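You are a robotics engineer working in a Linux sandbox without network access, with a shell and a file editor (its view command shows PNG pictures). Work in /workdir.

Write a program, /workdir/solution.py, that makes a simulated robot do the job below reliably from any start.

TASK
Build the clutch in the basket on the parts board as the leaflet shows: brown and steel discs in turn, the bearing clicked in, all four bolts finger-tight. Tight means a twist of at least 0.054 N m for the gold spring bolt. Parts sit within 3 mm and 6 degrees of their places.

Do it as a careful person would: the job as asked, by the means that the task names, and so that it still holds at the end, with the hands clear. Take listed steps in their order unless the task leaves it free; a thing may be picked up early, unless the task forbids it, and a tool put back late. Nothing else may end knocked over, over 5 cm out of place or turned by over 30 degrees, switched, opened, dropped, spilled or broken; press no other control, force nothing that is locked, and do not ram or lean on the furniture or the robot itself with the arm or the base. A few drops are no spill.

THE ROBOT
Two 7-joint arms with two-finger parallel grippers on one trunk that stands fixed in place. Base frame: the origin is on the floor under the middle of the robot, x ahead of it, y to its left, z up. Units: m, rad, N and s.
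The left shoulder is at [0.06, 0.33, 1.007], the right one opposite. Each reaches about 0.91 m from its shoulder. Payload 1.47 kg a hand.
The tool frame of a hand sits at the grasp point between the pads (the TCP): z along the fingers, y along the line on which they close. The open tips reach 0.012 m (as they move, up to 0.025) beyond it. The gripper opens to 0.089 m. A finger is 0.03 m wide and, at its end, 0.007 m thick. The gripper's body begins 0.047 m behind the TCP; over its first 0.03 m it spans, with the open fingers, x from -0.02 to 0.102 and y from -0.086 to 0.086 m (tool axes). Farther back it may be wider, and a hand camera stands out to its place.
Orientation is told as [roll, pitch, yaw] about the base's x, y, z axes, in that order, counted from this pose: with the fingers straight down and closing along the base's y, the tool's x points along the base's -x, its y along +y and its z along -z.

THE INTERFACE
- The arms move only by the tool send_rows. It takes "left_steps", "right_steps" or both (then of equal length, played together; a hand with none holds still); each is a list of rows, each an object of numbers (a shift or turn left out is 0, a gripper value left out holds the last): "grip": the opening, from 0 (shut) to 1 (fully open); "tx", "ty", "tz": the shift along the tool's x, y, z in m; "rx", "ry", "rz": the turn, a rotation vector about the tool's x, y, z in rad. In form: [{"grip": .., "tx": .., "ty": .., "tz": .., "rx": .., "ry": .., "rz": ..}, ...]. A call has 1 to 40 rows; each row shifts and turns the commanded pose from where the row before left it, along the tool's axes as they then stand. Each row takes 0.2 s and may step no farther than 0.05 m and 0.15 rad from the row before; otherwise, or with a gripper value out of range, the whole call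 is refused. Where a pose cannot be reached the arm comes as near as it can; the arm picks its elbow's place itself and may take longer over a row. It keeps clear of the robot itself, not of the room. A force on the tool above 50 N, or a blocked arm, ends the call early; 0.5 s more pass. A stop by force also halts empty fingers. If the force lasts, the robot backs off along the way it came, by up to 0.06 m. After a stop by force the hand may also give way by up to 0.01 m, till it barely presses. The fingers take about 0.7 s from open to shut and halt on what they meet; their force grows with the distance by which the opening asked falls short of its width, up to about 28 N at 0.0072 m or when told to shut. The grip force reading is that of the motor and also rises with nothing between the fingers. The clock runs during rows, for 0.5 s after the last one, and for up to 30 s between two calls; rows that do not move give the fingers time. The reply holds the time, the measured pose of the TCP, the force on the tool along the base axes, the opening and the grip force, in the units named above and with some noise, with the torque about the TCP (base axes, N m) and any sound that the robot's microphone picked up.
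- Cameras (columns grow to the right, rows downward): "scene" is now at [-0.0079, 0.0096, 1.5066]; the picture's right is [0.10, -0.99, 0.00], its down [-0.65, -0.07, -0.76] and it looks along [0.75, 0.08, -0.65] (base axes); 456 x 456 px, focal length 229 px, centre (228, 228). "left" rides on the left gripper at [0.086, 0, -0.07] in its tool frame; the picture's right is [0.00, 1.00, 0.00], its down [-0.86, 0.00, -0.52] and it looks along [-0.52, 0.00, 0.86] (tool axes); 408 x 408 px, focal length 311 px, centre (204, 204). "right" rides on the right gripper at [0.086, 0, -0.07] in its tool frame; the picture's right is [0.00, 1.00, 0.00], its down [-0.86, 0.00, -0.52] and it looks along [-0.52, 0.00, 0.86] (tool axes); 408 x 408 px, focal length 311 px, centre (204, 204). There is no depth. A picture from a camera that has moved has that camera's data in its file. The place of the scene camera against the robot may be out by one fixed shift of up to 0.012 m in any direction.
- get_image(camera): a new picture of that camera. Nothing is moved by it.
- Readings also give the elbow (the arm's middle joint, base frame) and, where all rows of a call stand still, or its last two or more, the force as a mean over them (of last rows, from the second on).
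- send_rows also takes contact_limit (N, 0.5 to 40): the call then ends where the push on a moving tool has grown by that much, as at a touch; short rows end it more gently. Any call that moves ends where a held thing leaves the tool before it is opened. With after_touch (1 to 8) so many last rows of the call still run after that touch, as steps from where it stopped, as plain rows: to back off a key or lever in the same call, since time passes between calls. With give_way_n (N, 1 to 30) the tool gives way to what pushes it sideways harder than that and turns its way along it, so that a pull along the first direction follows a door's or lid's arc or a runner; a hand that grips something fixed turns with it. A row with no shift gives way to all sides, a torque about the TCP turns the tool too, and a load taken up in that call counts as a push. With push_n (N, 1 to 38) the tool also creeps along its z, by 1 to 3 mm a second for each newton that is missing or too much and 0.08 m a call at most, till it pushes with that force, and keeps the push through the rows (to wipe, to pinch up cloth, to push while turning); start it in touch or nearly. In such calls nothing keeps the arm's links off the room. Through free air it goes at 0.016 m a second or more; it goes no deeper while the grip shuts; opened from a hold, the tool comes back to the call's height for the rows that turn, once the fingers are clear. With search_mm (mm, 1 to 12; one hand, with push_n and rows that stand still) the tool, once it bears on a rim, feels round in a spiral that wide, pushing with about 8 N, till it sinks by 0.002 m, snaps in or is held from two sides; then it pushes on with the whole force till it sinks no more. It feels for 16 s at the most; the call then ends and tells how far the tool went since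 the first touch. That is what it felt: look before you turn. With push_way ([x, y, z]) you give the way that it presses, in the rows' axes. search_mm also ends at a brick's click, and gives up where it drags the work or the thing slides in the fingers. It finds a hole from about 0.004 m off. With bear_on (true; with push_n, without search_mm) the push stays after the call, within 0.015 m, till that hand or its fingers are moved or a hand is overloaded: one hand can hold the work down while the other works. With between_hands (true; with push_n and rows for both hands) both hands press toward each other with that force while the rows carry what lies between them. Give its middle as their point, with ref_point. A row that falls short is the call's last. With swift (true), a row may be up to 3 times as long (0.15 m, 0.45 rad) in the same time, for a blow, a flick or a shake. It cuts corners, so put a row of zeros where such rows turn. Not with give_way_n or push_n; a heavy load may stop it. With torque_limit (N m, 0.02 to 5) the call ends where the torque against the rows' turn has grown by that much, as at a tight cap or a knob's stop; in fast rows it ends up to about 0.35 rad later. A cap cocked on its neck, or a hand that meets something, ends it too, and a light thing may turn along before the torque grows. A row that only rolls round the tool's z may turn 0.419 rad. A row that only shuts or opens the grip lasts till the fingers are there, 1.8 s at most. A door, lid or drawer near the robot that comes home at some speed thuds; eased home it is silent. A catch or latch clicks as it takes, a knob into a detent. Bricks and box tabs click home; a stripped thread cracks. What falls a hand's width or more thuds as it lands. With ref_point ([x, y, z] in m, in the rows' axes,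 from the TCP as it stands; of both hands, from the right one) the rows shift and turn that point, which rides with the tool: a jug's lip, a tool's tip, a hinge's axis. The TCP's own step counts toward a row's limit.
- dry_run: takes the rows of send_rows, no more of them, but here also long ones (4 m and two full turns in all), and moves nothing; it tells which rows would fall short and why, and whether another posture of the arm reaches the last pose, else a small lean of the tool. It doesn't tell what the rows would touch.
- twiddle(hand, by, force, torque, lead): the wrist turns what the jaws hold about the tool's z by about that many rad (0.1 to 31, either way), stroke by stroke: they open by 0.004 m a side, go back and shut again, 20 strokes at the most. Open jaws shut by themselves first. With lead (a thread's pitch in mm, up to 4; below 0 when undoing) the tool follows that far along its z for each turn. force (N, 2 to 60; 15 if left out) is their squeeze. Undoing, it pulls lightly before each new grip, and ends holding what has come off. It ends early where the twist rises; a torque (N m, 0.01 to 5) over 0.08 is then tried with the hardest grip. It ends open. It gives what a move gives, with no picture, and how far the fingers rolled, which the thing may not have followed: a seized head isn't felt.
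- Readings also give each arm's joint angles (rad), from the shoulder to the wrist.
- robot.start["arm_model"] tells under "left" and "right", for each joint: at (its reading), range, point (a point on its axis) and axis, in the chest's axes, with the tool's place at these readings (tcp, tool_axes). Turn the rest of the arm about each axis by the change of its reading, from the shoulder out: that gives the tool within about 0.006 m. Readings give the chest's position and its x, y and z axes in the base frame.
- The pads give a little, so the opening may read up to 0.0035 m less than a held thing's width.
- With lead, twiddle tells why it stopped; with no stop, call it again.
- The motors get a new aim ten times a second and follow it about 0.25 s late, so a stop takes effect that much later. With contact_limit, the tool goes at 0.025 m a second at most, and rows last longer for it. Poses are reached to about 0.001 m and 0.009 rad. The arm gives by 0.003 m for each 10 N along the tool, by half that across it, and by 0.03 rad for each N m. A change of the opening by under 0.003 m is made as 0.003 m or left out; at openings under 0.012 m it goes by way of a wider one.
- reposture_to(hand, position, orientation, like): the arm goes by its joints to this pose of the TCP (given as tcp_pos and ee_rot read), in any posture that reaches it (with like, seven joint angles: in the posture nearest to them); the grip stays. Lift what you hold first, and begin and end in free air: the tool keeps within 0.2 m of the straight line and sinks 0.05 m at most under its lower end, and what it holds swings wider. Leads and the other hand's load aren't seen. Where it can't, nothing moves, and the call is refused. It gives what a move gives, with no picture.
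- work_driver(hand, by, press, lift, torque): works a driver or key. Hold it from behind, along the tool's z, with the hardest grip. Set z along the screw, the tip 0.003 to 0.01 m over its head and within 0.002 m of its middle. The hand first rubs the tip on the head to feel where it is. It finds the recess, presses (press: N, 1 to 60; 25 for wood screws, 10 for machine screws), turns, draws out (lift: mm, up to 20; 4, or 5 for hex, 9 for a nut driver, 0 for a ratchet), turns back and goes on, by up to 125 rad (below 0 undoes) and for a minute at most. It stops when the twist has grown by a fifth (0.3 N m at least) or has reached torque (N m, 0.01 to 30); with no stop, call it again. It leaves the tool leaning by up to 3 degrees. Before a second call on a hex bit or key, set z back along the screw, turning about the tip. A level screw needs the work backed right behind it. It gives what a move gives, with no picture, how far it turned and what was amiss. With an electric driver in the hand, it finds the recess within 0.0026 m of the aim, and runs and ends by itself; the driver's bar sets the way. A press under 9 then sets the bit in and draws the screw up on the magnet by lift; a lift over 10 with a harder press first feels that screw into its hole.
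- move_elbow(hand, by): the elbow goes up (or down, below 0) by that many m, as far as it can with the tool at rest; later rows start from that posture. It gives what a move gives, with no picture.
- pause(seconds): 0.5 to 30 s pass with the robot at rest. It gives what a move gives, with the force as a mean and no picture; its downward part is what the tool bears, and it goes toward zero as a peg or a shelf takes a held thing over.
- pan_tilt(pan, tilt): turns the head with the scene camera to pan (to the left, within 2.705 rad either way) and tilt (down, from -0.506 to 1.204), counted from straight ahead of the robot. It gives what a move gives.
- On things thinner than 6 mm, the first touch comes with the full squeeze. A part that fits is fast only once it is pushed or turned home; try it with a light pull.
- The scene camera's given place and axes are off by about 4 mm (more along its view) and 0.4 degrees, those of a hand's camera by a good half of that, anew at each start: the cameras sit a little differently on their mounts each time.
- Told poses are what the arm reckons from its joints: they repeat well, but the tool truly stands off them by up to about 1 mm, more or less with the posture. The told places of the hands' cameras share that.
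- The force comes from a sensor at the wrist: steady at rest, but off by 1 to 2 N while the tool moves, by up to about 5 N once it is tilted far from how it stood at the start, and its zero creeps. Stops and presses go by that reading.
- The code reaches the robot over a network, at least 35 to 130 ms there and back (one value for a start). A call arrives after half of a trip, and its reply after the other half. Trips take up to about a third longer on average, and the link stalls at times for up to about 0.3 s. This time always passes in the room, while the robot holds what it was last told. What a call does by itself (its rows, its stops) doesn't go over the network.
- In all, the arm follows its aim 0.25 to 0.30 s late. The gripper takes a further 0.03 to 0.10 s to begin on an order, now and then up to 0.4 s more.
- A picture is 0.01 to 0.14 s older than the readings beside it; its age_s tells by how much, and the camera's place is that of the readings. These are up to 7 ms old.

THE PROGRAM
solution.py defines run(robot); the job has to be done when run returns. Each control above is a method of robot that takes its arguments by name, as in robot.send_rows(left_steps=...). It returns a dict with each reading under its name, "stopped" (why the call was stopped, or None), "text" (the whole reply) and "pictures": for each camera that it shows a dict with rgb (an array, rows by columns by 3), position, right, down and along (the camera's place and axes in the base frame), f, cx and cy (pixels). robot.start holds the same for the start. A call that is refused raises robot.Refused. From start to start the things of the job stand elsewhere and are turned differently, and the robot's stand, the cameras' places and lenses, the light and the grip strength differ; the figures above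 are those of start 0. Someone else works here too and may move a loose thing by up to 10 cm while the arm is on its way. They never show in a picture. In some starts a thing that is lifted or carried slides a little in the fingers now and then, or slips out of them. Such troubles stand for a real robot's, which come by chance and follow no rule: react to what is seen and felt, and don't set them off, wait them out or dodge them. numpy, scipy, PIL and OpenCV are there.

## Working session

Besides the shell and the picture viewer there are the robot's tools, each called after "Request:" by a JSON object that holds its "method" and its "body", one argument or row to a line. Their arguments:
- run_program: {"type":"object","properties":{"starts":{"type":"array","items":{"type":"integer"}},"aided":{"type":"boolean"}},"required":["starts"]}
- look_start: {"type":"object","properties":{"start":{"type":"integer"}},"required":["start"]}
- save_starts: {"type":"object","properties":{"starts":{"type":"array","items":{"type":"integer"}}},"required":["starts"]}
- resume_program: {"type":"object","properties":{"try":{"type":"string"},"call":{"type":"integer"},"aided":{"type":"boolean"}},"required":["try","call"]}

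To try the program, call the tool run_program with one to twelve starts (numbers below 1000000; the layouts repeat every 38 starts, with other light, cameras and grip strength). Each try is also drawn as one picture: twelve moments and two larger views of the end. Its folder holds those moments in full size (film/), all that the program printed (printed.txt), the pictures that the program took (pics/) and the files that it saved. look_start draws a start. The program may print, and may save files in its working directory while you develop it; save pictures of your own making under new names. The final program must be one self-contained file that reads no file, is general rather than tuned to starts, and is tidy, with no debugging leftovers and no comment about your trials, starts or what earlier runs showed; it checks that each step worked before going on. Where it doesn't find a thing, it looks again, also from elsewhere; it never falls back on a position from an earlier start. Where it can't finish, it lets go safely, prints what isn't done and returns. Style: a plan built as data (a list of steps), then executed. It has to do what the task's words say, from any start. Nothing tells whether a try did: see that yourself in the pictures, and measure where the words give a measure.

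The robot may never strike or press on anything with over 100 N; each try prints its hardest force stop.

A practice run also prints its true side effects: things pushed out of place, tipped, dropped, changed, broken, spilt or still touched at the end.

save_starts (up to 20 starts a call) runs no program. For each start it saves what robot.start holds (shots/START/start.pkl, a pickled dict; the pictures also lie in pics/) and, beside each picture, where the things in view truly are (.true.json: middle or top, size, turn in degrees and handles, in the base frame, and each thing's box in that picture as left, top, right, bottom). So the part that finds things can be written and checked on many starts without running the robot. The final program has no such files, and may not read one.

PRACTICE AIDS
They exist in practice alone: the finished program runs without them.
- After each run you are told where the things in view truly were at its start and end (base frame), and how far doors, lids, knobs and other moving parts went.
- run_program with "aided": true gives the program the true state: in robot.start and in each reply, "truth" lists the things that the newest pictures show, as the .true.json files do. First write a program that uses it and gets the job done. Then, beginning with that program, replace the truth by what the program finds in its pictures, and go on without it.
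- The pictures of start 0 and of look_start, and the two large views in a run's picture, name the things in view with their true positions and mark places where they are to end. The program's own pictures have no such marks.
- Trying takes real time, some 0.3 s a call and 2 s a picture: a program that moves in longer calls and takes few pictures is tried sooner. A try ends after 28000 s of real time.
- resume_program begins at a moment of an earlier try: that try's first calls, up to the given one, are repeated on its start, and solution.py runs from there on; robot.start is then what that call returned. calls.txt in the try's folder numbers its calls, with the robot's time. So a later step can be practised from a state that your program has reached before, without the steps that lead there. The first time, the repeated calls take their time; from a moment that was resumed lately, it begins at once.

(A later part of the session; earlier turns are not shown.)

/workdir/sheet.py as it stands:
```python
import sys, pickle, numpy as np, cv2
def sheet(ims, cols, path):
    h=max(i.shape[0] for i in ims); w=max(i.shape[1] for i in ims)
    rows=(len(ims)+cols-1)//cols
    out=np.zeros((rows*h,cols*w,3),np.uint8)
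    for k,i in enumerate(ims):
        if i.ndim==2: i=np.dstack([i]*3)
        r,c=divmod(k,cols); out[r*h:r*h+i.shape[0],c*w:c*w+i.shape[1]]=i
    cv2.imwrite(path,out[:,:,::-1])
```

Request:
{"method": "run_program", "body": {
  "starts": [2,40,78,116],
  "aided": true
}}

```text
start 2: the program crashed; ended at 7 s after 4 calls; force stops 0; side effects: none; picture: runs/011_start2/film.png
truly, at the start (base frame, m): brown friction disc middle [0.407, 0.248, 0.81], turned -90.0 degrees; steel clutch disc middle [0.551, 0.248, 0.805], turned -90.0 degrees; brown friction disc middle [0.443, 0.248, 0.81], turned -90.0 degrees; steel clutch disc middle [0.587, 0.248, 0.805], turned -90.0 degrees; brown friction disc middle [0.479, 0.248, 0.81], turned -90.0 degrees; steel clutch disc middle [0.623, 0.248, 0.805], turned -90.0 degrees; brown friction disc middle [0.515, 0.248, 0.81], turned -90.0 degrees; four-cup pressure plate middle [0.585, -0.14, 0.765], turned -90.0 degrees; red clutch spring middle [0.385, -0.159, 0.766], turned -63.0 degrees; red clutch spring middle [0.67, -0.098, 0.754], turned -12.0 degrees; red clutch spring middle [0.464, -0.182, 0.766], turned -179.0 degrees; red clutch spring middle [0.564, -0.33, 0.754], turned 23.0 degrees; black lifter pin middle [0.481, -0.309, 0.761], turned 10.0 degrees; gold spring bolt middle [0.395, 0.034, 0.763], turned 127.0 degrees; gold spring bolt middle [0.72, -0.24, 0.751], turned 67.0 degrees; gold spring bolt middle [0.517, -0.061, 0.763], turned -166.0 degrees
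truly, at the end (base frame, m): brown friction disc middle [0.407, 0.248, 0.81], turned -90.0 degrees; steel clutch disc middle [0.551, 0.248, 0.805], turned -90.0 degrees; brown friction disc middle [0.443, 0.248, 0.81], turned -90.0 degrees; steel clutch disc middle [0.587, 0.248, 0.805], turned -90.0 degrees; brown friction disc middle [0.479, 0.248, 0.81], turned -90.0 degrees; steel clutch disc middle [0.623, 0.248, 0.805], turned -90.0 degrees; brown friction disc middle [0.515, 0.248, 0.81], turned -90.0 degrees; four-cup pressure plate middle [0.585, -0.14, 0.765], turned -90.0 degrees; red clutch spring middle [0.385, -0.159, 0.766], turned -63.0 degrees; red clutch spring middle [0.67, -0.098, 0.754], turned -12.0 degrees; red clutch spring middle [0.464, -0.182, 0.766], turned -179.0 degrees; gold spring bolt middle [0.395, 0.034, 0.763], turned 127.0 degrees; gold spring bolt middle [0.517, -0.061, 0.763], turned -166.0 degrees; clutch basket with hub middle [0.525, 0.04, 0.782], turned -90.0 degrees; clutch parts board middle [0.515, 0.01, 0.758], turned -90.0 degrees; clutch leaflet middle [0.832, 0.045, 0.873], turned -98.0 degrees
ready right [0.2485 0.6745 0.2022 1.291  0.2676 1.349  1.1218] cost 0.22 direct 260.72
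  repost [ 0.0115  0.0025 -0.0142 -0.006   0.0044  0.007  -0.0048] None 4.9s [ 0.1125  0.1875 -0.1829]
grip 0.016 -> 0.0155 0.0 [-0.1, -0.1, -0.2]
ready left [-0.4537  0.1782  0.3226  2.0337 -2.7506 -1.0287 -1.9239] cost 1.35 direct 132.43
Traceback (most recent call last):
  File "solution.py", line 173, in run
    d.ready('left',seq)
    ~~~~~~~^^^^^^^^^^^^
  File "solution.py", line 138, in ready
    rep=s.up(s.r.reposture_to(hand=h,position=[float(v) for v in p],orientation=[float(v) for v in Rot.from_matrix(R@R0).as_euler('xyz')],like=[float(v) for v in q]))
             ~~~~~~~~~~~~~~~~^^^^^^^^^^^^^^^^^^^^^^^^^^^^^^^^^^^^^^^^^^^^^^^^^^^^^^^^^^^^^^^^^^^^^^^^^^^^^^^^^^^^^^^^^^^^^^^^^^^^^^^^^^^^^^^^^^^^^^^^^^^^^^^^^^^^^^^^
Refused: it found no way there; nothing moved

start 40: the program ran to its end; ended at 28 s after 16 calls; force stops 0; side effects: none; picture: runs/011_start40/film.png
truly, at the start (base frame, m): brown friction disc middle [0.407, 0.248, 0.81], turned -90.0 degrees; steel clutch disc middle [0.551, 0.248, 0.805], turned -90.0 degrees; brown friction disc middle [0.443, 0.248, 0.81], turned -90.0 degrees; steel clutch disc middle [0.587, 0.248, 0.805], turned -90.0 degrees; brown friction disc middle [0.479, 0.248, 0.81], turned -90.0 degrees; steel clutch disc middle [0.623, 0.248, 0.805], turned -90.0 degrees; brown friction disc middle [0.515, 0.248, 0.81], turned -90.0 degrees; four-cup pressure plate middle [0.585, -0.14, 0.765], turned -90.0 degrees; red clutch spring middle [0.385, -0.159, 0.766], turned -63.0 degrees; red clutch spring middle [0.67, -0.098, 0.754], turned -12.0 degrees; red clutch spring middle [0.464, -0.182, 0.766], turned -179.0 degrees; red clutch spring middle [0.564, -0.33, 0.754], turned 23.0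 degrees; black lifter pin middle [0.481, -0.309, 0.761], turned 10.0 degrees; gold spring bolt middle [0.395, 0.034, 0.763], turned 127.0 degrees; gold spring bolt middle [0.72, -0.24, 0.751], turned 67.0 degrees; gold spring bolt middle [0.529, -0.261, 0.763], turned -173.0 degrees
truly, at the end (base frame, m): brown friction disc middle [0.526, 0.041, 0.793], turned -89.0 degrees; steel clutch disc middle [0.551, 0.248, 0.805], turned -90.0 degrees; brown friction disc middle [0.443, 0.248, 0.81], turned -90.0 degrees; steel clutch disc middle [0.587, 0.248, 0.805], turned -90.0 degrees; brown friction disc middle [0.479, 0.248, 0.81], turned -90.0 degrees; steel clutch disc middle [0.623, 0.248, 0.805], turned -90.0 degrees; brown friction disc middle [0.515, 0.248, 0.81], turned -90.0 degrees; four-cup pressure plate middle [0.585, -0.14, 0.765], turned -90.0 degrees; red clutch spring middle [0.385, -0.159, 0.766], turned -63.0 degrees; red clutch spring middle [0.464, -0.182, 0.766], turned -179.0 degrees; gold spring bolt middle [0.387, 0.034, 0.759], turned 113.0 degrees; gold spring bolt middle [0.517, -0.061, 0.763], turned -166.0 degrees; clutch basket with hub middle [0.525, 0.04, 0.782], turned -90.0 degrees; clutch parts board middle [0.515, 0.01, 0.758], turned -90.0 degrees; clutch leaflet middle [0.832, 0.045, 0.873], turned -98.0 degrees
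ready right [0.2485 0.6744 0.2024 1.2911 0.2674 1.349  1.1219] cost 0.22 direct 122.71
  repost [ 0.0085 -0.0024 -0.0104  0.0039  0.0046 -0.003  -0.0029] None 5.0s [-0.3875  0.3875 -0.4829]
grip 0.016 -> 0.0155 0.0 [-0.2, -0.1, -0.1]
ready left [-0.4547  0.178   0.323   2.0339 -2.7505 -1.029  -1.9245] cost 1.16 direct 69.96
  repost [ 0.0357 -0.007  -0.044   0.0061  0.0135  0.001  -0.0165] None 3.7s [-0.5     0.0571  0.3913]
grip 0 -> 0.0024 24.8 [0.0, 0.0, 0.3]
STOP stopped in row 5 (left hand): the force on the tool changed by as much as was asked; the commanded pose now lies on the row's line, as far along as the tool got
go left [0.4526 0.0393 0.8142] err mm [1.0701 0.1541 1.0469] deg [ 0.0001 -0.0195 -0.0687] F [0.2, -1.3, 0.6] w 0.0024 t 21.4
grip 0.009 -> 0.008 0.0 [0.1, -0.8, 0.3]
RES 0 tilt 12 e 0.7 -0.1 az 0.5 [('brown', [0.526, 0.041, 0.793], -89.0, 163)]

start 78: the program ran to its end; ended at 28 s after 16 calls; force stops 0; side effects: none; picture: runs/011_start78/film.png
truly, at the start (base frame, m): brown friction disc middle [0.407, 0.248, 0.81], turned -90.0 degrees; steel clutch disc middle [0.551, 0.248, 0.805], turned -90.0 degrees; brown friction disc middle [0.443, 0.248, 0.81], turned -90.0 degrees; steel clutch disc middle [0.587, 0.248, 0.805], turned -90.0 degrees; brown friction disc middle [0.479, 0.248, 0.81], turned -90.0 degrees; steel clutch disc middle [0.623, 0.248, 0.805], turned -90.0 degrees; brown friction disc middle [0.515, 0.248, 0.81], turned -90.0 degrees; four-cup pressure plate middle [0.585, -0.14, 0.765], turned -90.0 degrees; red clutch spring middle [0.385, -0.159, 0.766], turned -63.0 degrees; red clutch spring middle [0.67, -0.098, 0.754], turned -12.0 degrees; red clutch spring middle [0.464, -0.182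, 0.766], turned -179.0 degrees; red clutch spring middle [0.564, -0.33, 0.754], turned 23.0 degrees; black lifter pin middle [0.481, -0.309, 0.761], turned 10.0 degrees; gold spring bolt middle [0.395, 0.034, 0.763], turned 127.0 degrees; gold spring bolt middle [0.72, -0.24, 0.751], turned 67.0 degrees; gold spring bolt middle [0.517, -0.061, 0.763], turned -166.0 degrees
truly, at the end (base frame, m): brown friction disc middle [0.527, 0.04, 0.794], turned -91.0 degrees; steel clutch disc middle [0.551, 0.248, 0.805], turned -90.0 degrees; brown friction disc middle [0.443, 0.248, 0.81], turned -90.0 degrees; steel clutch disc middle [0.587, 0.248, 0.805], turned -90.0 degrees; brown friction disc middle [0.479, 0.248, 0.81], turned -90.0 degrees; steel clutch disc middle [0.623, 0.248, 0.805], turned -90.0 degrees; brown friction disc middle [0.515, 0.248, 0.81], turned -90.0 degrees; four-cup pressure plate middle [0.585, -0.14, 0.765], turned -90.0 degrees; red clutch spring middle [0.385, -0.159, 0.766], turned -63.0 degrees; red clutch spring middle [0.67, -0.098, 0.754], turned -12.0 degrees; red clutch spring middle [0.464, -0.182, 0.766], turned -179.0 degrees; red clutch spring middle [0.564, -0.33, 0.754], turned 23.0 degrees; gold spring bolt middle [0.387, 0.033, 0.759], turned 116.0 degrees; gold spring bolt middle [0.517, -0.061, 0.763], turned -166.0 degrees; clutch basket with hub middle [0.525, 0.04, 0.782], turned -90.0 degrees; clutch parts board middle [0.515, 0.01, 0.758], turned -90.0 degrees
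ready right [0.2483 0.6736 0.2017 1.2922 0.2681 1.3486 1.1215] cost 0.22 direct 139.81
  repost [ 0.0187  0.0004 -0.0267 -0.0062  0.0159  0.0074 -0.0065] None 4.8s [ 0.2125 -0.3125  0.7171]
grip 0.016 -> 0.0156 0.1 [0.0, 0.2, 0.2]
ready left [-0.4539  0.1787  0.3229  2.0335 -2.7505 -1.0288 -1.9243] cost 1.10 direct 130.50
  repost [ 0.0209 -0.0027 -0.0259  0.0015  0.0085 -0.0012 -0.0097] None 3.9s [0.1    0.0571 0.2913]
grip 0 -> 0.0024 25.1 [0.0, 0.5, 2.7]
STOP stopped in row 5 (left hand): the force on the tool changed by as much as was asked; the commanded pose now lies on the row's line, as far along as the tool got
go left [0.4525 0.0416 0.8138] err mm [ 0.142  -0.4537  3.5436] deg [0.0002 0.0171 0.0572] F [0.2, 0.2, 0.9] w 0.0024 t 21.5
grip 0.009 -> 0.0079 0.2 [-0.2, 0.3, 0.5]
RES 0 tilt 11 e 0.8 0.7 az -0.6 [('brown', [0.527, 0.04, 0.794], -91.0, 160)]

start 116: the program ran to its end; ended at 77 s after 44 calls; force stops 0; side effects: none; picture: runs/011_start116/film.png
truly, at the start (base frame, m): brown friction disc middle [0.407, 0.248, 0.81], turned -90.0 degrees; steel clutch disc middle [0.551, 0.248, 0.805], turned -90.0 degrees; brown friction disc middle [0.443, 0.248, 0.81], turned -90.0 degrees; steel clutch disc middle [0.587, 0.248, 0.805], turned -90.0 degrees; brown friction disc middle [0.479, 0.248, 0.81], turned -90.0 degrees; steel clutch disc middle [0.623, 0.248, 0.805], turned -90.0 degrees; brown friction disc middle [0.515, 0.248, 0.81], turned -90.0 degrees; four-cup pressure plate middle [0.585, -0.14, 0.765], turned -90.0 degrees; red clutch spring middle [0.385, -0.159, 0.766], turned -63.0 degrees; red clutch spring middle [0.67, -0.098, 0.754], turned -12.0 degrees; red clutch spring middle [0.464, -0.182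, 0.766], turned -179.0 degrees; red clutch spring middle [0.564, -0.33, 0.754], turned 23.0 degrees; black lifter pin middle [0.481, -0.309, 0.761], turned 10.0 degrees; gold spring bolt middle [0.395, 0.034, 0.763], turned 127.0 degrees; gold spring bolt middle [0.72, -0.24, 0.751], turned 67.0 degrees; gold spring bolt middle [0.517, -0.061, 0.763], turned -166.0 degrees
truly, at the end (base frame, m): brown friction disc middle [0.505, 0.034, 0.775], turned -87.0 degrees; steel clutch disc middle [0.507, 0.033, 0.778], turned -108.0 degrees; brown friction disc middle [0.41, 0.237, 0.81], turned -88.0 degrees; steel clutch disc middle [0.556, 0.244, 0.805], turned -87.0 degrees; brown friction disc middle [0.528, 0.031, 0.805], turned -89.0 degrees; steel clutch disc middle [0.592, 0.246, 0.805], turned -87.0 degrees; brown friction disc middle [0.486, 0.241, 0.81], turned -86.0 degrees; four-cup pressure plate middle [0.575, -0.143, 0.765], turned -87.0 degrees; red clutch spring middle [0.377, -0.173, 0.766], turned -60.0 degrees; red clutch spring middle [0.67, -0.098, 0.754], turned -12.0 degrees; red clutch spring middle [0.457, -0.191, 0.766], turned -176.0 degrees; gold spring bolt middle [0.368, 0.02, 0.759], turned 115.0 degrees; gold spring bolt middle [0.503, -0.068, 0.763], turned -163.0 degrees; clutch basket with hub middle [0.506, 0.034, 0.782], turned -87.0 degrees; clutch parts board middle [0.497, 0.003, 0.758], turned -87.0 degrees; clutch leaflet middle [0.832, 0.045, 0.873], turned -98.0 degrees
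ready right [0.2485 0.6747 0.2018 1.2902 0.2677 1.3496 1.1217] cost 0.22 direct 131.15
  repost [ 0.0065 -0.0027 -0.0098  0.0048  0.0063 -0.0036 -0.0067] None 4.8s [ 0.2125 -0.4125  0.1171]
grip 0.016 -> 0.0157 0.0 [-0.1, -0.2, 0.0]
ready left [-0.4536  0.1791  0.3231  2.0326 -2.7509 -1.0292 -1.9233] cost 1.22 direct 134.37
  repost [ 0.0996 -0.0061 -0.1191  0.0064  0.0279 -0.0078 -0.0317] None 3.9s [-0.3     0.6571  0.2913]
grip 0 -> 0.0024 24.8 [-0.6, -0.5, 0.5]
STOP stopped in row 5 (left hand): the force on the tool changed by as much as was asked; the commanded pose now lies on the row's line, as far along as the tool got
go left [0.4507 0.0403 0.8129] err mm [ 0.0324 -0.7649  6.6938] deg [0.1146 0.0081 0.3507] F [0.2, -0.2, 1.2] w 0.0024 t 21.6
grip 0.009 -> 0.008 0.1 [0.3, -0.2, 1.6]
RES 0 tilt 8 e -0.5 -0.3 az -0.4 [('brown', [0.524, 0.04, 0.775], -90.0, 180)]
grip 0.016 -> 0.0161 0.1 [0.2, -0.2, 0.9]
ready left [ 0.6915  0.8942 -1.0895  1.261  -2.3672 -1.4174 -1.9035] cost 5.75 direct 221.33
  repost [-0.0105 -0.0132  0.0305 -0.003  -0.0258  0.0074  0.0115] None 3.7s [-0.3    -0.2     0.1138]
grip 0 -> 0.0018 24.3 [-0.2, 0.1, 0.5]
STOP stopped in row 5 (left hand): the force on the tool changed by as much as was asked; the commanded pose now lies on the row's line, as far along as the tool got
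go left [0.455  0.0572 0.8126] err mm [ 0.7802 -0.9748  3.2161] deg [-0.0352 -0.1423 -0.1939] F [0.1, -0.5, 1.4] w 0.0018 t 44.7
grip 0.009 -> 0.0077 0.1 [0.0, -0.5, 3.0]
RES 1 tilt 8 e -0.7 0.2 az -13.8 [('brown', [0.524, 0.04, 0.775], -90.0, 180), ('steel', [0.525, 0.04, 0.778], -111.0, 180)]
grip 0.016 -> 0.0161 0.0 [-0.1, -0.6, 1.0]
ready left [-0.3949  0.2934  0.3008  1.8757 -2.7896 -1.0553 -1.8611] cost 1.72 direct 458.47
  repost [ 0.0209 -0.0034 -0.0268  0.0023  0.0096 -0.0007 -0.0069] None 4.6s [ 0.2    -0.5429  0.2913]
grip 0 -> 0.0028 25.2 [0.2, -0.4, 0.7]
STOP stopped in row 5 (left hand): the force on the tool changed by as much as was asked; the commanded pose now lies on the row's line, as far along as the tool got
go left [0.4508 0.0385 0.8137] err mm [0.1466 0.2369 3.6215] deg [ 0.2291  0.0106 -0.1933] F [0.5, -0.3, 2.0] w 0.0024 t 69.5
grip 0.009 -> 0.008 0.1 [0.4, -0.5, 1.1]
RES 2 tilt 10 e -0.9 -0.6 az 0.7 [('brown', [0.505, 0.034, 0.775], -87.0, 180), ('steel', [0.507, 0.033, 0.778], -108.0, 180), ('brown', [0.528, 0.031, 0.805], -89.0, 170)]
```

```bash
cd /workdir; for R in $(ls -d runs/* | tail -4); do echo $R; grep -h "RES\|left the\|Error\|blocked" $R/printed.txt | sed "s/'//g; s/0\.525, 0\.04, //g" | cut -c1-300; done
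```

```text
runs/011_start116
RES 0 tilt 8 e -0.5 -0.3 az -0.4 [(brown, [0.524, 0.04, 0.775], -90.0, 180)]
RES 1 tilt 8 e -0.7 0.2 az -13.8 [(brown, [0.524, 0.04, 0.775], -90.0, 180), (steel, [0.778], -111.0, 180)]
RES 2 tilt 10 e -0.9 -0.6 az 0.7 [(brown, [0.505, 0.034, 0.775], -87.0, 180), (steel, [0.507, 0.033, 0.778], -108.0, 180), (brown, [0.528, 0.031, 0.805], -89.0, 170)]
runs/011_start2
runs/011_start40
RES 0 tilt 12 e 0.7 -0.1 az 0.5 [(brown, [0.526, 0.041, 0.793], -89.0, 163)]
runs/011_start78
RES 0 tilt 11 e 0.8 0.7 az -0.6 [(brown, [0.527, 0.04, 0.794], -91.0, 160)]
```

```bash
cd /workdir && ls && ls runs && cat mk.sh && cat dev/base.py dev/kin.py dev/plan.py
```

```text
dev
mk.sh
pics
runs
sheet.py
shots
show.py
solution.py
start0
t1.py
tri.py
v
002_start1
004_start0
005_start0
007_start2
008_start2
009_start2
010_start2
011_start116
011_start2
011_start40
011_start78
#!/bin/bash
cat /workdir/dev/base.py /workdir/dev/kin.py /workdir/dev/plan.py "$@" > /workdir/solution.py
import numpy as np, cv2, pickle, json, time
from scipy.spatial.transform import Rotation as Rot
np.set_printoptions(precision=4, suppress=True, linewidth=200)
R0 = np.diag([-1., 1., -1.])
CAM_P = np.array([0.086, 0, -0.07])
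CAM_R = np.array([[0, 1, 0], [-0.8557, 0, -0.5175], [-0.5175, 0, 0.8557]]).T
def rz(a): return Rot.from_rotvec([0,0,a]).as_matrix()
def ry(a): return Rot.from_rotvec([0,a,0]).as_matrix()
def rx(a): return Rot.from_rotvec([a,0,0]).as_matrix()
def unit(v): v=np.array(v,float); return v/np.linalg.norm(v)
def ori(roll=0,pitch=0,yaw=0): return Rot.from_euler('xyz',[roll,pitch,yaw]).as_matrix()@R0
class Dev:
    def __init__(s, robot):
        s.r=robot; s.last=dict(robot.start); s.n=0; s.log=[]
    def up(s, rep):
        s.last.update(rep); return rep
    def pose(s,h):
        return np.array(s.last[h+'_tcp_pos']), ori(*s.last[h+'_ee_rot'])
    def rows(s,p0,Ra,p1,Rb,step=0.04,turn=0.13,grip=None):
        rv=Rot.from_matrix(Ra.T@Rb).as_rotvec()
        n=int(max(1,np.ceil(np.linalg.norm(p1-p0)/step),np.ceil(np.linalg.norm(rv)/turn)))
        out=[];R=Ra
        for i in range(n):
            d=R.T@(p1-p0)/n
            row=dict(tx=d[0],ty=d[1],tz=d[2],rx=rv[0]/n,ry=rv[1]/n,rz=rv[2]/n)
            row={k:float(v) for k,v in row.items()}
            if grip is not None: row['grip']=float(grip)
            out.append(row); R=R@Rot.from_rotvec(rv/n).as_matrix()
        return out
    def send(s,h,rows,**kw):
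        for i in range(0,len(rows),40):
            rep=s.up(s.r.send_rows(**{h+'_steps':rows[i:i+40]},**kw))
            if rep['stopped']: print('STOP',rep['stopped']); break
        return rep
    def go(s,h,p,R=None,step=0.04,turn=0.13,grip=None,quiet=False,**kw):
        p0,Ra=s.pose(h); p=np.array(p,float)
        if R is None: R=Ra
        rep=s.send(h,s.rows(p0,Ra,p,R,step,turn,grip),**kw)
        p1,R1=s.pose(h)
        if not quiet: print('go',h,p,'err mm',(p1-p)*1e3,'deg',np.degrees(Rot.from_matrix(R1@R.T).as_rotvec()),'F',rep[h+'_wrist_force'],'w',rep[h+'_width'],'t',rep['clock'])
        return rep
    def grip(s,h,w):
        rep=s.send(h,[{'grip':float(np.clip(w/0.089,0,1))}])
        print('grip',w,'->',rep[h+'_width'],rep[h+'_grasp_force'],rep[h+'_wrist_force'])
        return rep
    def pic(s,cam,name=None):
        rep=s.up(s.r.get_image(camera=cam)); p=dict(rep['pictures'][cam])
        p['rep']={k:v for k,v in rep.items() if k!='pictures'}
        s.n+=1
        pickle.dump(p,open(f'p{s.n:03d}_{name or cam}.pkl','wb'))
        return p
    def cam_pose(s,target,dist,az,el):
        "camera looks at target from dist, heading az, looking down by el"
        along=np.array([np.cos(az)*np.cos(el),np.sin(az)*np.cos(el),-np.sin(el)])
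        right=np.array([-np.sin(az),np.cos(az),0]); down=np.cross(along,right)
        Rc=np.array([right,down,along]).T
        R=Rc@CAM_R.T; R=Rot.from_matrix(R).as_matrix()
        return np.array(target)-dist*along-R@CAM_P,R
    def view(s,h,target,dist,az,el,name=None):
        p,R=s.cam_pose(target,dist,np.radians(az),np.radians(el))
        s.go(h,p,R); return s.pic(h,name)
class Chain:
    def __init__(s, model, chest, axes):
        s.at=np.array(model['at']); s.lo,s.hi=np.array(model['range']).T
        C=np.array(axes,float).T
        s.pt=np.array(model['point'])@C.T+chest
        a=np.array(model['axis'])@C.T; s.ax=a/np.linalg.norm(a,axis=1)[:,None]
        s.tcp=C@np.array(model['tcp'])+chest
        s.R=Rot.from_matrix(C@np.array(model['tool_axes']).T).as_matrix()
        s.K=np.array([np.cross(np.eye(3),v) for v in s.ax]); s.K2=s.K@s.K
    def fk(s,q):
        q=np.atleast_2d(q); n=len(q); dq=q-s.at
        R=np.tile(np.eye(3),(n,1,1)); p=np.tile(s.pt[0],(n,1))
        P=np.empty((n,8,3)); A=np.empty((n,7,3))
        nxt=np.vstack([s.pt[1:],s.tcp])
        for j in range(7):
            P[:,j]=p; A[:,j]=R@s.ax[j]
            R=R@(np.eye(3)+np.sin(dq[:,j,None,None])*s.K[j]+(1-np.cos(dq[:,j,None,None]))*s.K2[j])
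            p=p+R@(nxt[j]-s.pt[j])
        P[:,7]=p
        return P,A,R@s.R
    def jac(s,P,A):
        return np.concatenate([np.cross(A,P[:,7:]-P[:,:7]),A],2).transpose(0,2,1)
def rotvecs(R):
    return Rot.from_matrix(R).as_rotvec()
def ik_step(c,q,p,R,damp=1e-4,cap=0.4):
    P,A,Rq=c.fk(q); J=c.jac(P,A)
    e=np.concatenate([p-P[:,7],rotvecs(R@Rq.transpose(0,2,1))],1)
    dq=(J.transpose(0,2,1)@np.linalg.solve(J@J.transpose(0,2,1)+damp*np.eye(6),e[...,None]))[...,0]
    dq*=np.minimum(1,cap/(np.abs(dq).max(1,keepdims=True)+1e-9))
    return q+dq,np.linalg.norm(e[:,:3],axis=1)+0.2*np.linalg.norm(e[:,3:],axis=1)
def postures(c,p,R,n=60,seed=0):
    rng=np.random.default_rng(seed)
    q=rng.uniform([-1.5,-0.8,-1.6,0.8,-2.2,-0.5,-3],[1.5,1.5,1.6,2.6,2.2,2.2,3],(n,7))
    for i in range(30):
        q,e=ik_step(c,q,p,R,1e-3 if i<20 else 1e-5)
        q[:,3]=np.maximum(q[:,3],0.45)
    q=(q+np.pi)%(2*np.pi)-np.pi
    return q[(e<5e-4)&(q>c.lo+0.05).all(1)&(q<c.hi-0.05).all(1)]
def between(a,b,step=0.04,turn=0.15):
    rv=rotvecs(a[1].T@b[1]); n=int(max(1,np.ceil(np.linalg.norm(b[0]-a[0])/step),np.ceil(np.linalg.norm(rv)/turn)))
    return [(a[0]+(b[0]-a[0])*i/n,a[1]@Rot.from_rotvec(rv*i/n).as_matrix()) for i in range(1,n+1)]
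def track(c,q,poses):
    Q=[q];E=np.zeros(len(q))
    for a,b in zip(poses,poses[1:]):
        for p,R in between(a,b):
            for i in range(4): q,e=ik_step(c,q,p,R,1e-5)
            Q.append(q);E=np.maximum(E,e)
    return np.array(Q),E
def posture_cost(c,Q):
    T,n,_=Q.shape; q=Q.reshape(-1,7); P,A,R=c.fk(q)
    side=np.sign(c.pt[0,1])
    lim=np.minimum(q-c.lo,c.hi-q).min(1)
    out=(P[:,2:7,1]*side).max(1)-0.33
    low=P[:,2:6,2].min(1)
    cost=(np.maximum(0,0.4-lim)/0.3)**2*3+(np.maximum(0,out-(0.08 if side<0 else 0.2))/0.06)**2+(np.maximum(0,0.95-low)/0.06)**2
    cost+=(1.31-P[:,3,2])*2+0.1*q[:,2]**2+0.05*q[:,4]**2+np.maximum(0,0.5-q[:,3])*30
    return cost.reshape(T,n).max(0)
class Dev2(Dev):
    def __init__(s,robot,start=None):
        Dev.__init__(s,robot)
        st=robot.start if 'arm_model' in robot.start else pickle.load(open('/workdir/shots/2/start.pkl','rb'))
        s.c={h:Chain(st['arm_model'][h],np.array(st['chest position']),st['chest axes']) for h in('left','right')}
    def q(s,h): return np.array(s.last[h+'_joint angles'])
    def best(s,h,poses):
        c=s.c[h]; poses=[(np.array(p,float),R) for p,R in poses]
        q=postures(c,*poses[0])
        if not len(q): return None,99
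        Q,E=track(c,q,poses); cost=posture_cost(c,Q)+100*(E>1e-3)
        i=np.argmin(cost); return q[i],cost[i]
    def ready(s,h,poses):
        poses=[(np.array(p,float),R) for p,R in poses]
        q,cost=s.best(h,poses)
        Q,E=track(s.c[h],s.q(h)[None],[s.pose(h)]+poses); c0=posture_cost(s.c[h],Q)[0]+100*(E[0]>1e-3)
        print('ready',h,q,'cost %.2f direct %.2f'%(cost,c0))
        if c0<cost+0.7: return s.go(h,*poses[0])
        p,R=poses[0]; t=s.last['clock']
        rep=s.up(s.r.reposture_to(hand=h,position=[float(v) for v in p],orientation=[float(v) for v in Rot.from_matrix(R@R0).as_euler('xyz')],like=[float(v) for v in q]))
        print('  repost',s.q(h)-q,rep['stopped'],'%.1fs'%(rep['clock']-t),(s.pose(h)[0]-p)*1e3)
        return rep
    def view(s,h,target,dist,az,el,name=None):
        s.ready(h,[s.cam_pose(target,dist,np.radians(az),np.radians(el))]); return s.pic(h,name)
    def truth(s,key):
        return [(t['name'][:5],t['centre'],t['yaw'],t['tilt']) for t in s.last.get('truth',[]) if any(k in t['name'] for k in key.split())]
def tool(z,y):
    z=unit(z); y=unit(np.array(y)-z*np.dot(y,z)); return np.array([np.cross(y,z),y,z]).T
def tip(w): return 0.0251-0.055+np.sqrt(0.055**2-((w-0.018)/2)**2)
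def tail(rep): return rep['text'].split('head pan, tilt')[1].split('\n',1)[1:] 
def pitch_down(u,tilt):
    Z=np.array([0,0,1.]); return u*np.cos(tilt)-Z*np.sin(tilt), Z*np.cos(tilt)+u*np.sin(tilt)
def hdir(deg): return np.array([np.cos(np.radians(deg)),np.sin(np.radians(deg)),0])
```

```bash
cd /workdir && cat dev/e7.py && cat show.py tri.py && cat shots/2/pics/000_scene.true.json | head -c 3000
```

```text
def run(robot):
    d=Dev2(robot); rng=np.random.default_rng()
    B=np.array([0.525,0.04,0])
    d.view('right',B+[0,0,0.80],0.24,135,35,'b')
    for k,slot in enumerate([0,4,1,5,2,6,3]):
        brown=slot<4
        C=B+[-0.118+0.036*slot,0.208,0.810 if brown else 0.805]
        a=np.radians(22.5 if brown else 0)
        zt=np.array([0,-np.sin(a),-np.cos(a)])
        Rg=tool(zt,[1,0,0])
        over=0.004 if brown else 0.0065
        off=0.054-over+tip(0.003)
        pg=C-zt*off
        tl=rng.uniform(7,12); e=rng.uniform(-1,1,2); az=rng.uniform(-1,1) if brown else rng.uniform(-20,0)
        u=hdir(az); zp,n=pitch_down(u,np.radians(tl))
        Rp=tool(zp,n)
        Cp=B+[e[0]*1e-3,e[1]*1e-3,0.812-0.054*np.sin(np.radians(tl))]
        pp=Cp-zp*off
        up=pg+[0,0,0.135]
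        seq=[(pg+[0,0,0.05],Rg),(pg,Rg),(up,Rg),(pp+[0,0,0.15],Rp),(pp,Rp)]
        d.grip('left',0.016)
        d.ready('left',seq)
        d.go('left',pg,Rg,step=0.01,quiet=1); d.grip('left',0)
        d.go('left',up,Rg,step=0.03,quiet=1); d.go('left',pp+[0,0,0.15],Rp,quiet=1)
        d.go('left',pp+[0,0,0.012],Rp,step=0.03,quiet=1)
        d.go('left',pp-[0,0,0.002],Rp,step=0.003,contact_limit=2)
        d.go('left',d.pose('left')[0]+[0,0,0.003],Rp,quiet=1)
        d.grip('left',0.009)
        rep=d.go('left',d.pose('left')[0]-zp*0.025,Rp,step=0.004,quiet=1); d.pic('right','d'); d.up(robot.pause(seconds=.5))
        T=[t for t in d.truth('disc') if abs(t[1][1]-B[1])<0.1]
        print('RES',k,'tilt %.0f e %.1f %.1f az %.1f'%(tl,*e,az),T)
        d.go('left',d.pose('left')[0]+[0,0,0.14],Rp,quiet=1)
        if any(abs(t[3])<178 for t in T): break
import sys, glob, pickle, numpy as np, cv2
from sheet import sheet
# show.py out cols scale files...
out,cols,sc=sys.argv[1],int(sys.argv[2]),float(sys.argv[3])
ims=[]
for f in sys.argv[4:]:
    if f.endswith('.pkl'): im=pickle.load(open(f,'rb'))['rgb']
    else: im=cv2.imread(f)[:,:,::-1]
    if im.shape[0]==408: im=im[::-1,::-1]
    im=cv2.resize(np.ascontiguousarray(im),None,fx=sc,fy=sc,interpolation=cv2.INTER_CUBIC)
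    cv2.putText(im,f.split('/')[-1][:-4],(4,14),0,0.5,(255,255,0),1)
    ims.append(im)
sheet(ims,cols,out)
import numpy as np, pickle, glob, cv2
np.set_printoptions(precision=4, suppress=True, linewidth=200)
def load(run,n):
    return pickle.load(open(glob.glob(f'runs/{run}*/p{n:03d}_*.pkl')[0],'rb'))
def ray(p,u,v):
    d=np.array(p['along'])+np.array(p['right'])*(u-p['cx'])/p['f']+np.array(p['down'])*(v-p['cy'])/p['f']
    return np.array(p['position']),d/np.linalg.norm(d)
def disp(p,x,y,T=966):
    x%=T;y%=T
    return ray(p,408-(x+.5)/T*408,408-(y+.5)/T*408)
def tri(rays):
    A=np.zeros((3,3));b=np.zeros(3)
    for o,d in rays:
        M=np.eye(3)-np.outer(d,d);A+=M;b+=M@o
    X=np.linalg.solve(A,b)
    return X,[round(float(np.linalg.norm(np.cross(X-o,d))*1e3),2) for o,d in rays]
def onz(r,z): o,d=r; return o+d*(z-o[2])/d[2]
def onx(r,x): o,d=r; return o+d*(x-o[0])/d[0]
def proj(p,X):
    X=np.atleast_2d(X)-np.array(p['position'])
    z=X@np.array(p['along'])
    return np.stack([p['cx']+p['f']*(X@np.array(p['right']))/z,p['cy']+p['f']*(X@np.array(p['down']))/z],1)
{"time_s": 0.0, "things": [{"name": "brown friction disc", "centre": [0.407, 0.248, 0.81], "size": [0.121, 0.121, 0.003], "yaw": -90.0, "tilt": 90, "foot_top_z": [0.731, 0.889], "box": [148, 270, 183, 286]}, {"name": "steel clutch disc", "centre": [0.551, 0.248, 0.805], "size": [0.108, 0.108, 0.002], "yaw": -90.0, "tilt": 90, "foot_top_z": [0.744, 0.867], "box": [161, 239, 189, 254]}, {"name": "brown friction disc", "centre": [0.443, 0.248, 0.81], "size": [0.121, 0.121, 0.003], "yaw": -90.0, "tilt": 90, "foot_top_z": [0.731, 0.889], "box": [151, 261, 185, 277]}, {"name": "steel clutch disc", "centre": [0.587, 0.248, 0.805], "size": [0.108, 0.108, 0.002], "yaw": -90.0, "tilt": 90, "foot_top_z": [0.744,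 0.867], "box": [166, 232, 190, 247]}, {"name": "brown friction disc", "centre": [0.479, 0.248, 0.81], "size": [0.121, 0.121, 0.003], "yaw": -90.0, "tilt": 90, "foot_top_z": [0.731, 0.889], "box": [154, 253, 187, 268]}, {"name": "steel clutch disc", "centre": [0.623, 0.248, 0.805], "size": [0.108, 0.108, 0.002], "yaw": -90.0, "tilt": 90, "foot_top_z": [0.744, 0.867], "box": [168, 228, 192, 240]}, {"name": "brown friction disc", "centre": [0.515, 0.248, 0.81], "size": [0.121, 0.121, 0.003], "yaw": -90.0, "tilt": 90, "foot_top_z": [0.731, 0.889], "box": [157, 245, 189, 261]}, {"name": "four-cup pressure plate", "centre": [0.585, -0.14, 0.765], "size": [0.108, 0.108, 0.026], "yaw": -90.0, "tilt": 0, "foot_top_z": [0.752, 0.778], "box": [259, 242, 285, 263]}, {"name": "red clutch spring", "centre": [0.385, -0.159, 0.766], "size": [0.018, 0.017, 0.028], "yaw": -63.0, "tilt": 0, "foot_top_z": [0.752, 0.78], "box": [279, 293, 285, 301]}, {"name": "red clutch spring", "centre": [0.67, -0.098, 0.754], "size": [0.018, 0.017, 0.028], "yaw": -12.0, "tilt": 0, "foot_top_z": [0.74, 0.768]}, {"name": "red clutch spring", "centre": [0.464, -0.182, 0.766], "size": [0.018, 0.017, 0.028], "yaw": -179.0, "tilt": 0, "foot_top_z": [0.752, 0.78], "box": [283, 274, 289, 282]}, {"name": "red clutch spring", "centre": [0.564, -0.33, 0.754], "size": [0.018, 0.017, 0.028], "yaw": 23.0, "tilt": 0, "foot_top_z": [0.74, 0.768]}, {"name": "black lifter pin", "centre": [0.481, -0.309, 0.761], "size": [0.014, 0.014, 0.019], "yaw": 10.0, "tilt": 0, "foot_top_z": [0.752, 0.771]}, {"name": "gold spring bolt", "centre": [0.395, 0.034, 0.763], "size": [0.02, 0.02, 0.022], "yaw": 127.0, "tilt": 0, "foot_top_z": [0.752, 0.774]}, {"name": "gold spring bolt", "centre": [0.72, -0.24, 0.751], "size": [0.02, 0.02, 0.022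], "yaw": 67.0, "tilt": 0, "foot_top_z": [0.74, 0.762]}, {"name": "gold spring bolt", "centre": [0.517, -0.061, 0.763], "size": [0.02, 0.02, 0.022], "yaw": -166.0, "tilt": 0, "foot_top_z": [0.752, 0.774]}]}
```

View /workdir/start0/pics/000_scene.png

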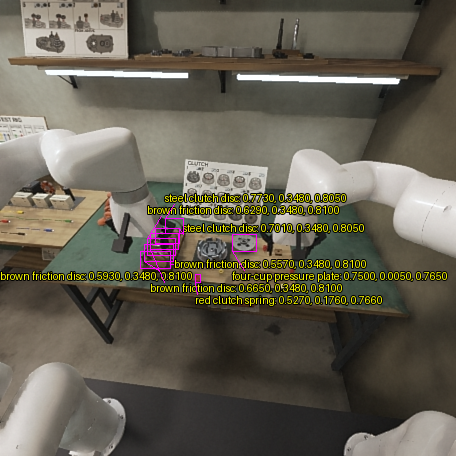

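```bash
cd /workdir && ls runs/004_start0 runs/005_start0 runs/009_start2 v && python show.py v/a.png 3 1.3 runs/004_start0/p008* runs/004_start0/p009* runs/004_start0/p01[0-3]*
```

```text
runs/004_start0:
calls.txt
film
film.png
p001_leaf.pkl
p002_leaf.pkl
p003_leaf.pkl
p004_leaf.pkl
p005_leaf.pkl
p006_leaf.pkl
p007_leaf.pkl
p008_b.pkl
p009_b.pkl
p010_b.pkl
p011_b.pkl
p012_b.pkl
p013_b.pkl
p014_r.pkl
p015_r.pkl
p016_r.pkl
pics
printed.txt
solution.py

runs/005_start0:
calls.txt
film
film.png
p001_g.pkl
p002_g.pkl
p003_own.pkl
p004_g.pkl
p005_own.pkl
p006_g.pkl
p007_own.pkl
p008_g.pkl
p009_g.pkl
p010_leaf.pkl
p011_pl.pkl
p012_pl.pkl
p013_be.pkl
p014_be.pkl
p015_bo.pkl
p016_sp.pkl
pics
printed.txt
solution.py

runs/009_start2:
calls.txt
film
film.png
p001_b.pkl
p002_a.pkl
p003_b.pkl
p004_c.pkl
p005_d.pkl
p006_a.pkl
p007_b.pkl
p008_c.pkl
p009_d.pkl
p010_a.pkl
p011_b.pkl
p012_c.pkl
p013_d.pkl
pics
printed.txt
solution.py

v:
a.png
b.png
c.png
```

View /workdir/v/a.png

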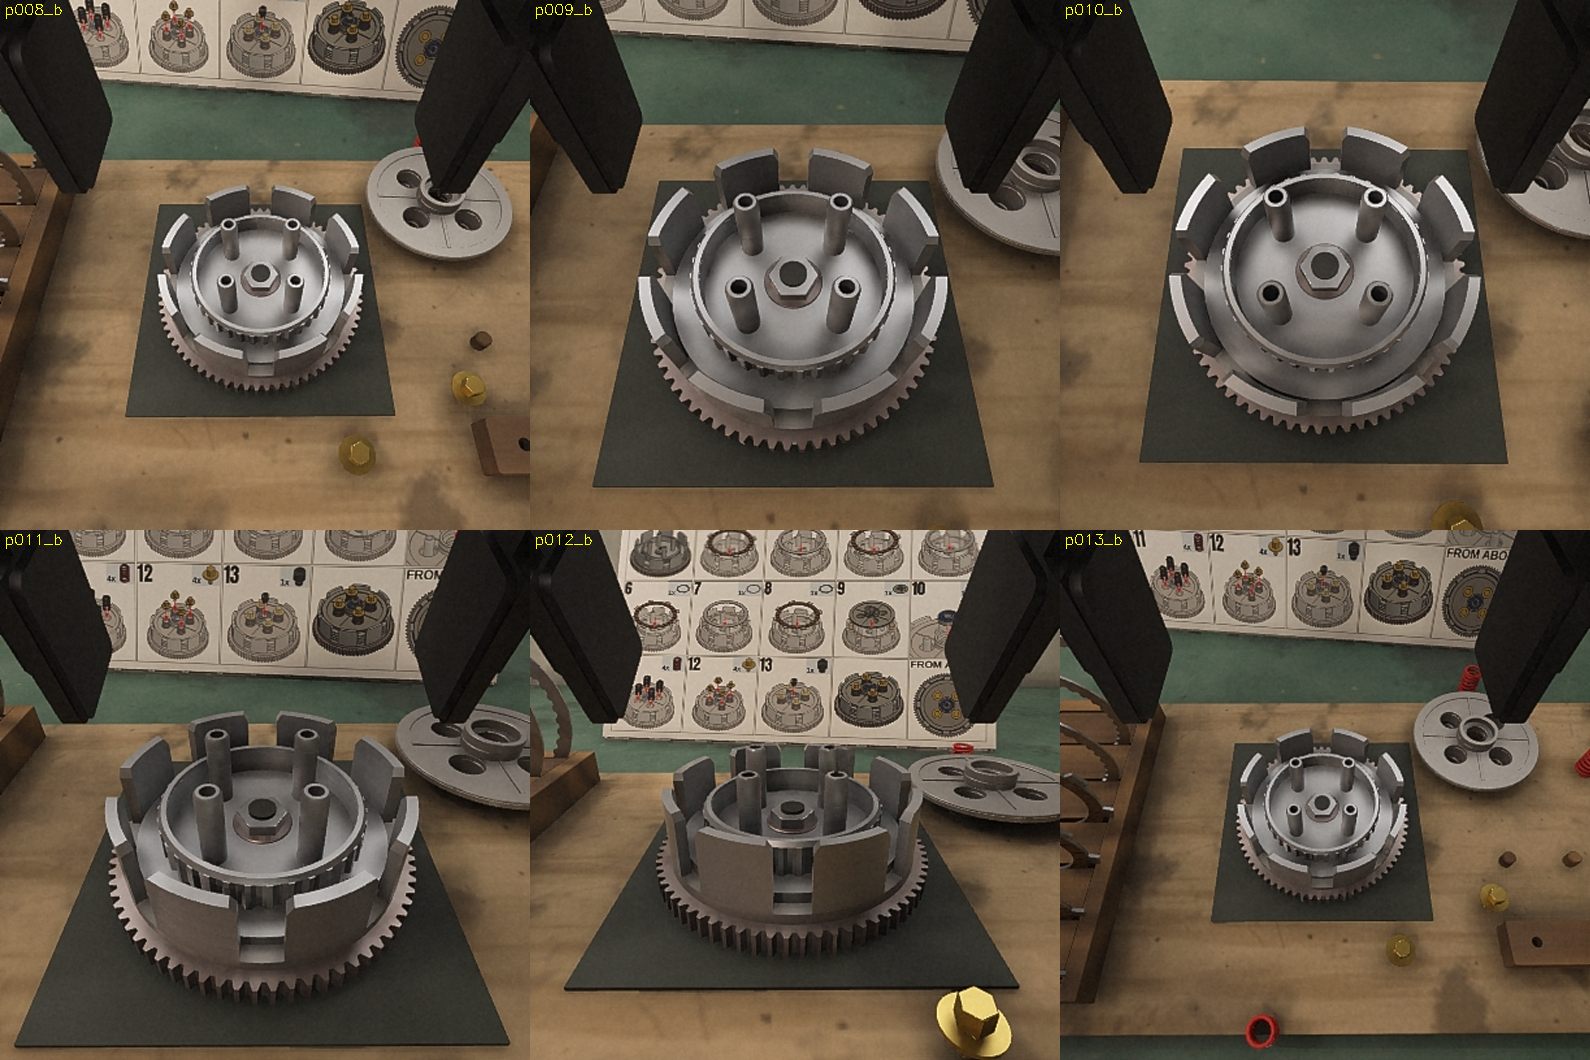

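```bash
cd /workdir && python show.py v/b.png 3 1.3 runs/005_start0/p01[1-6]*
```

```text
(no output)
```

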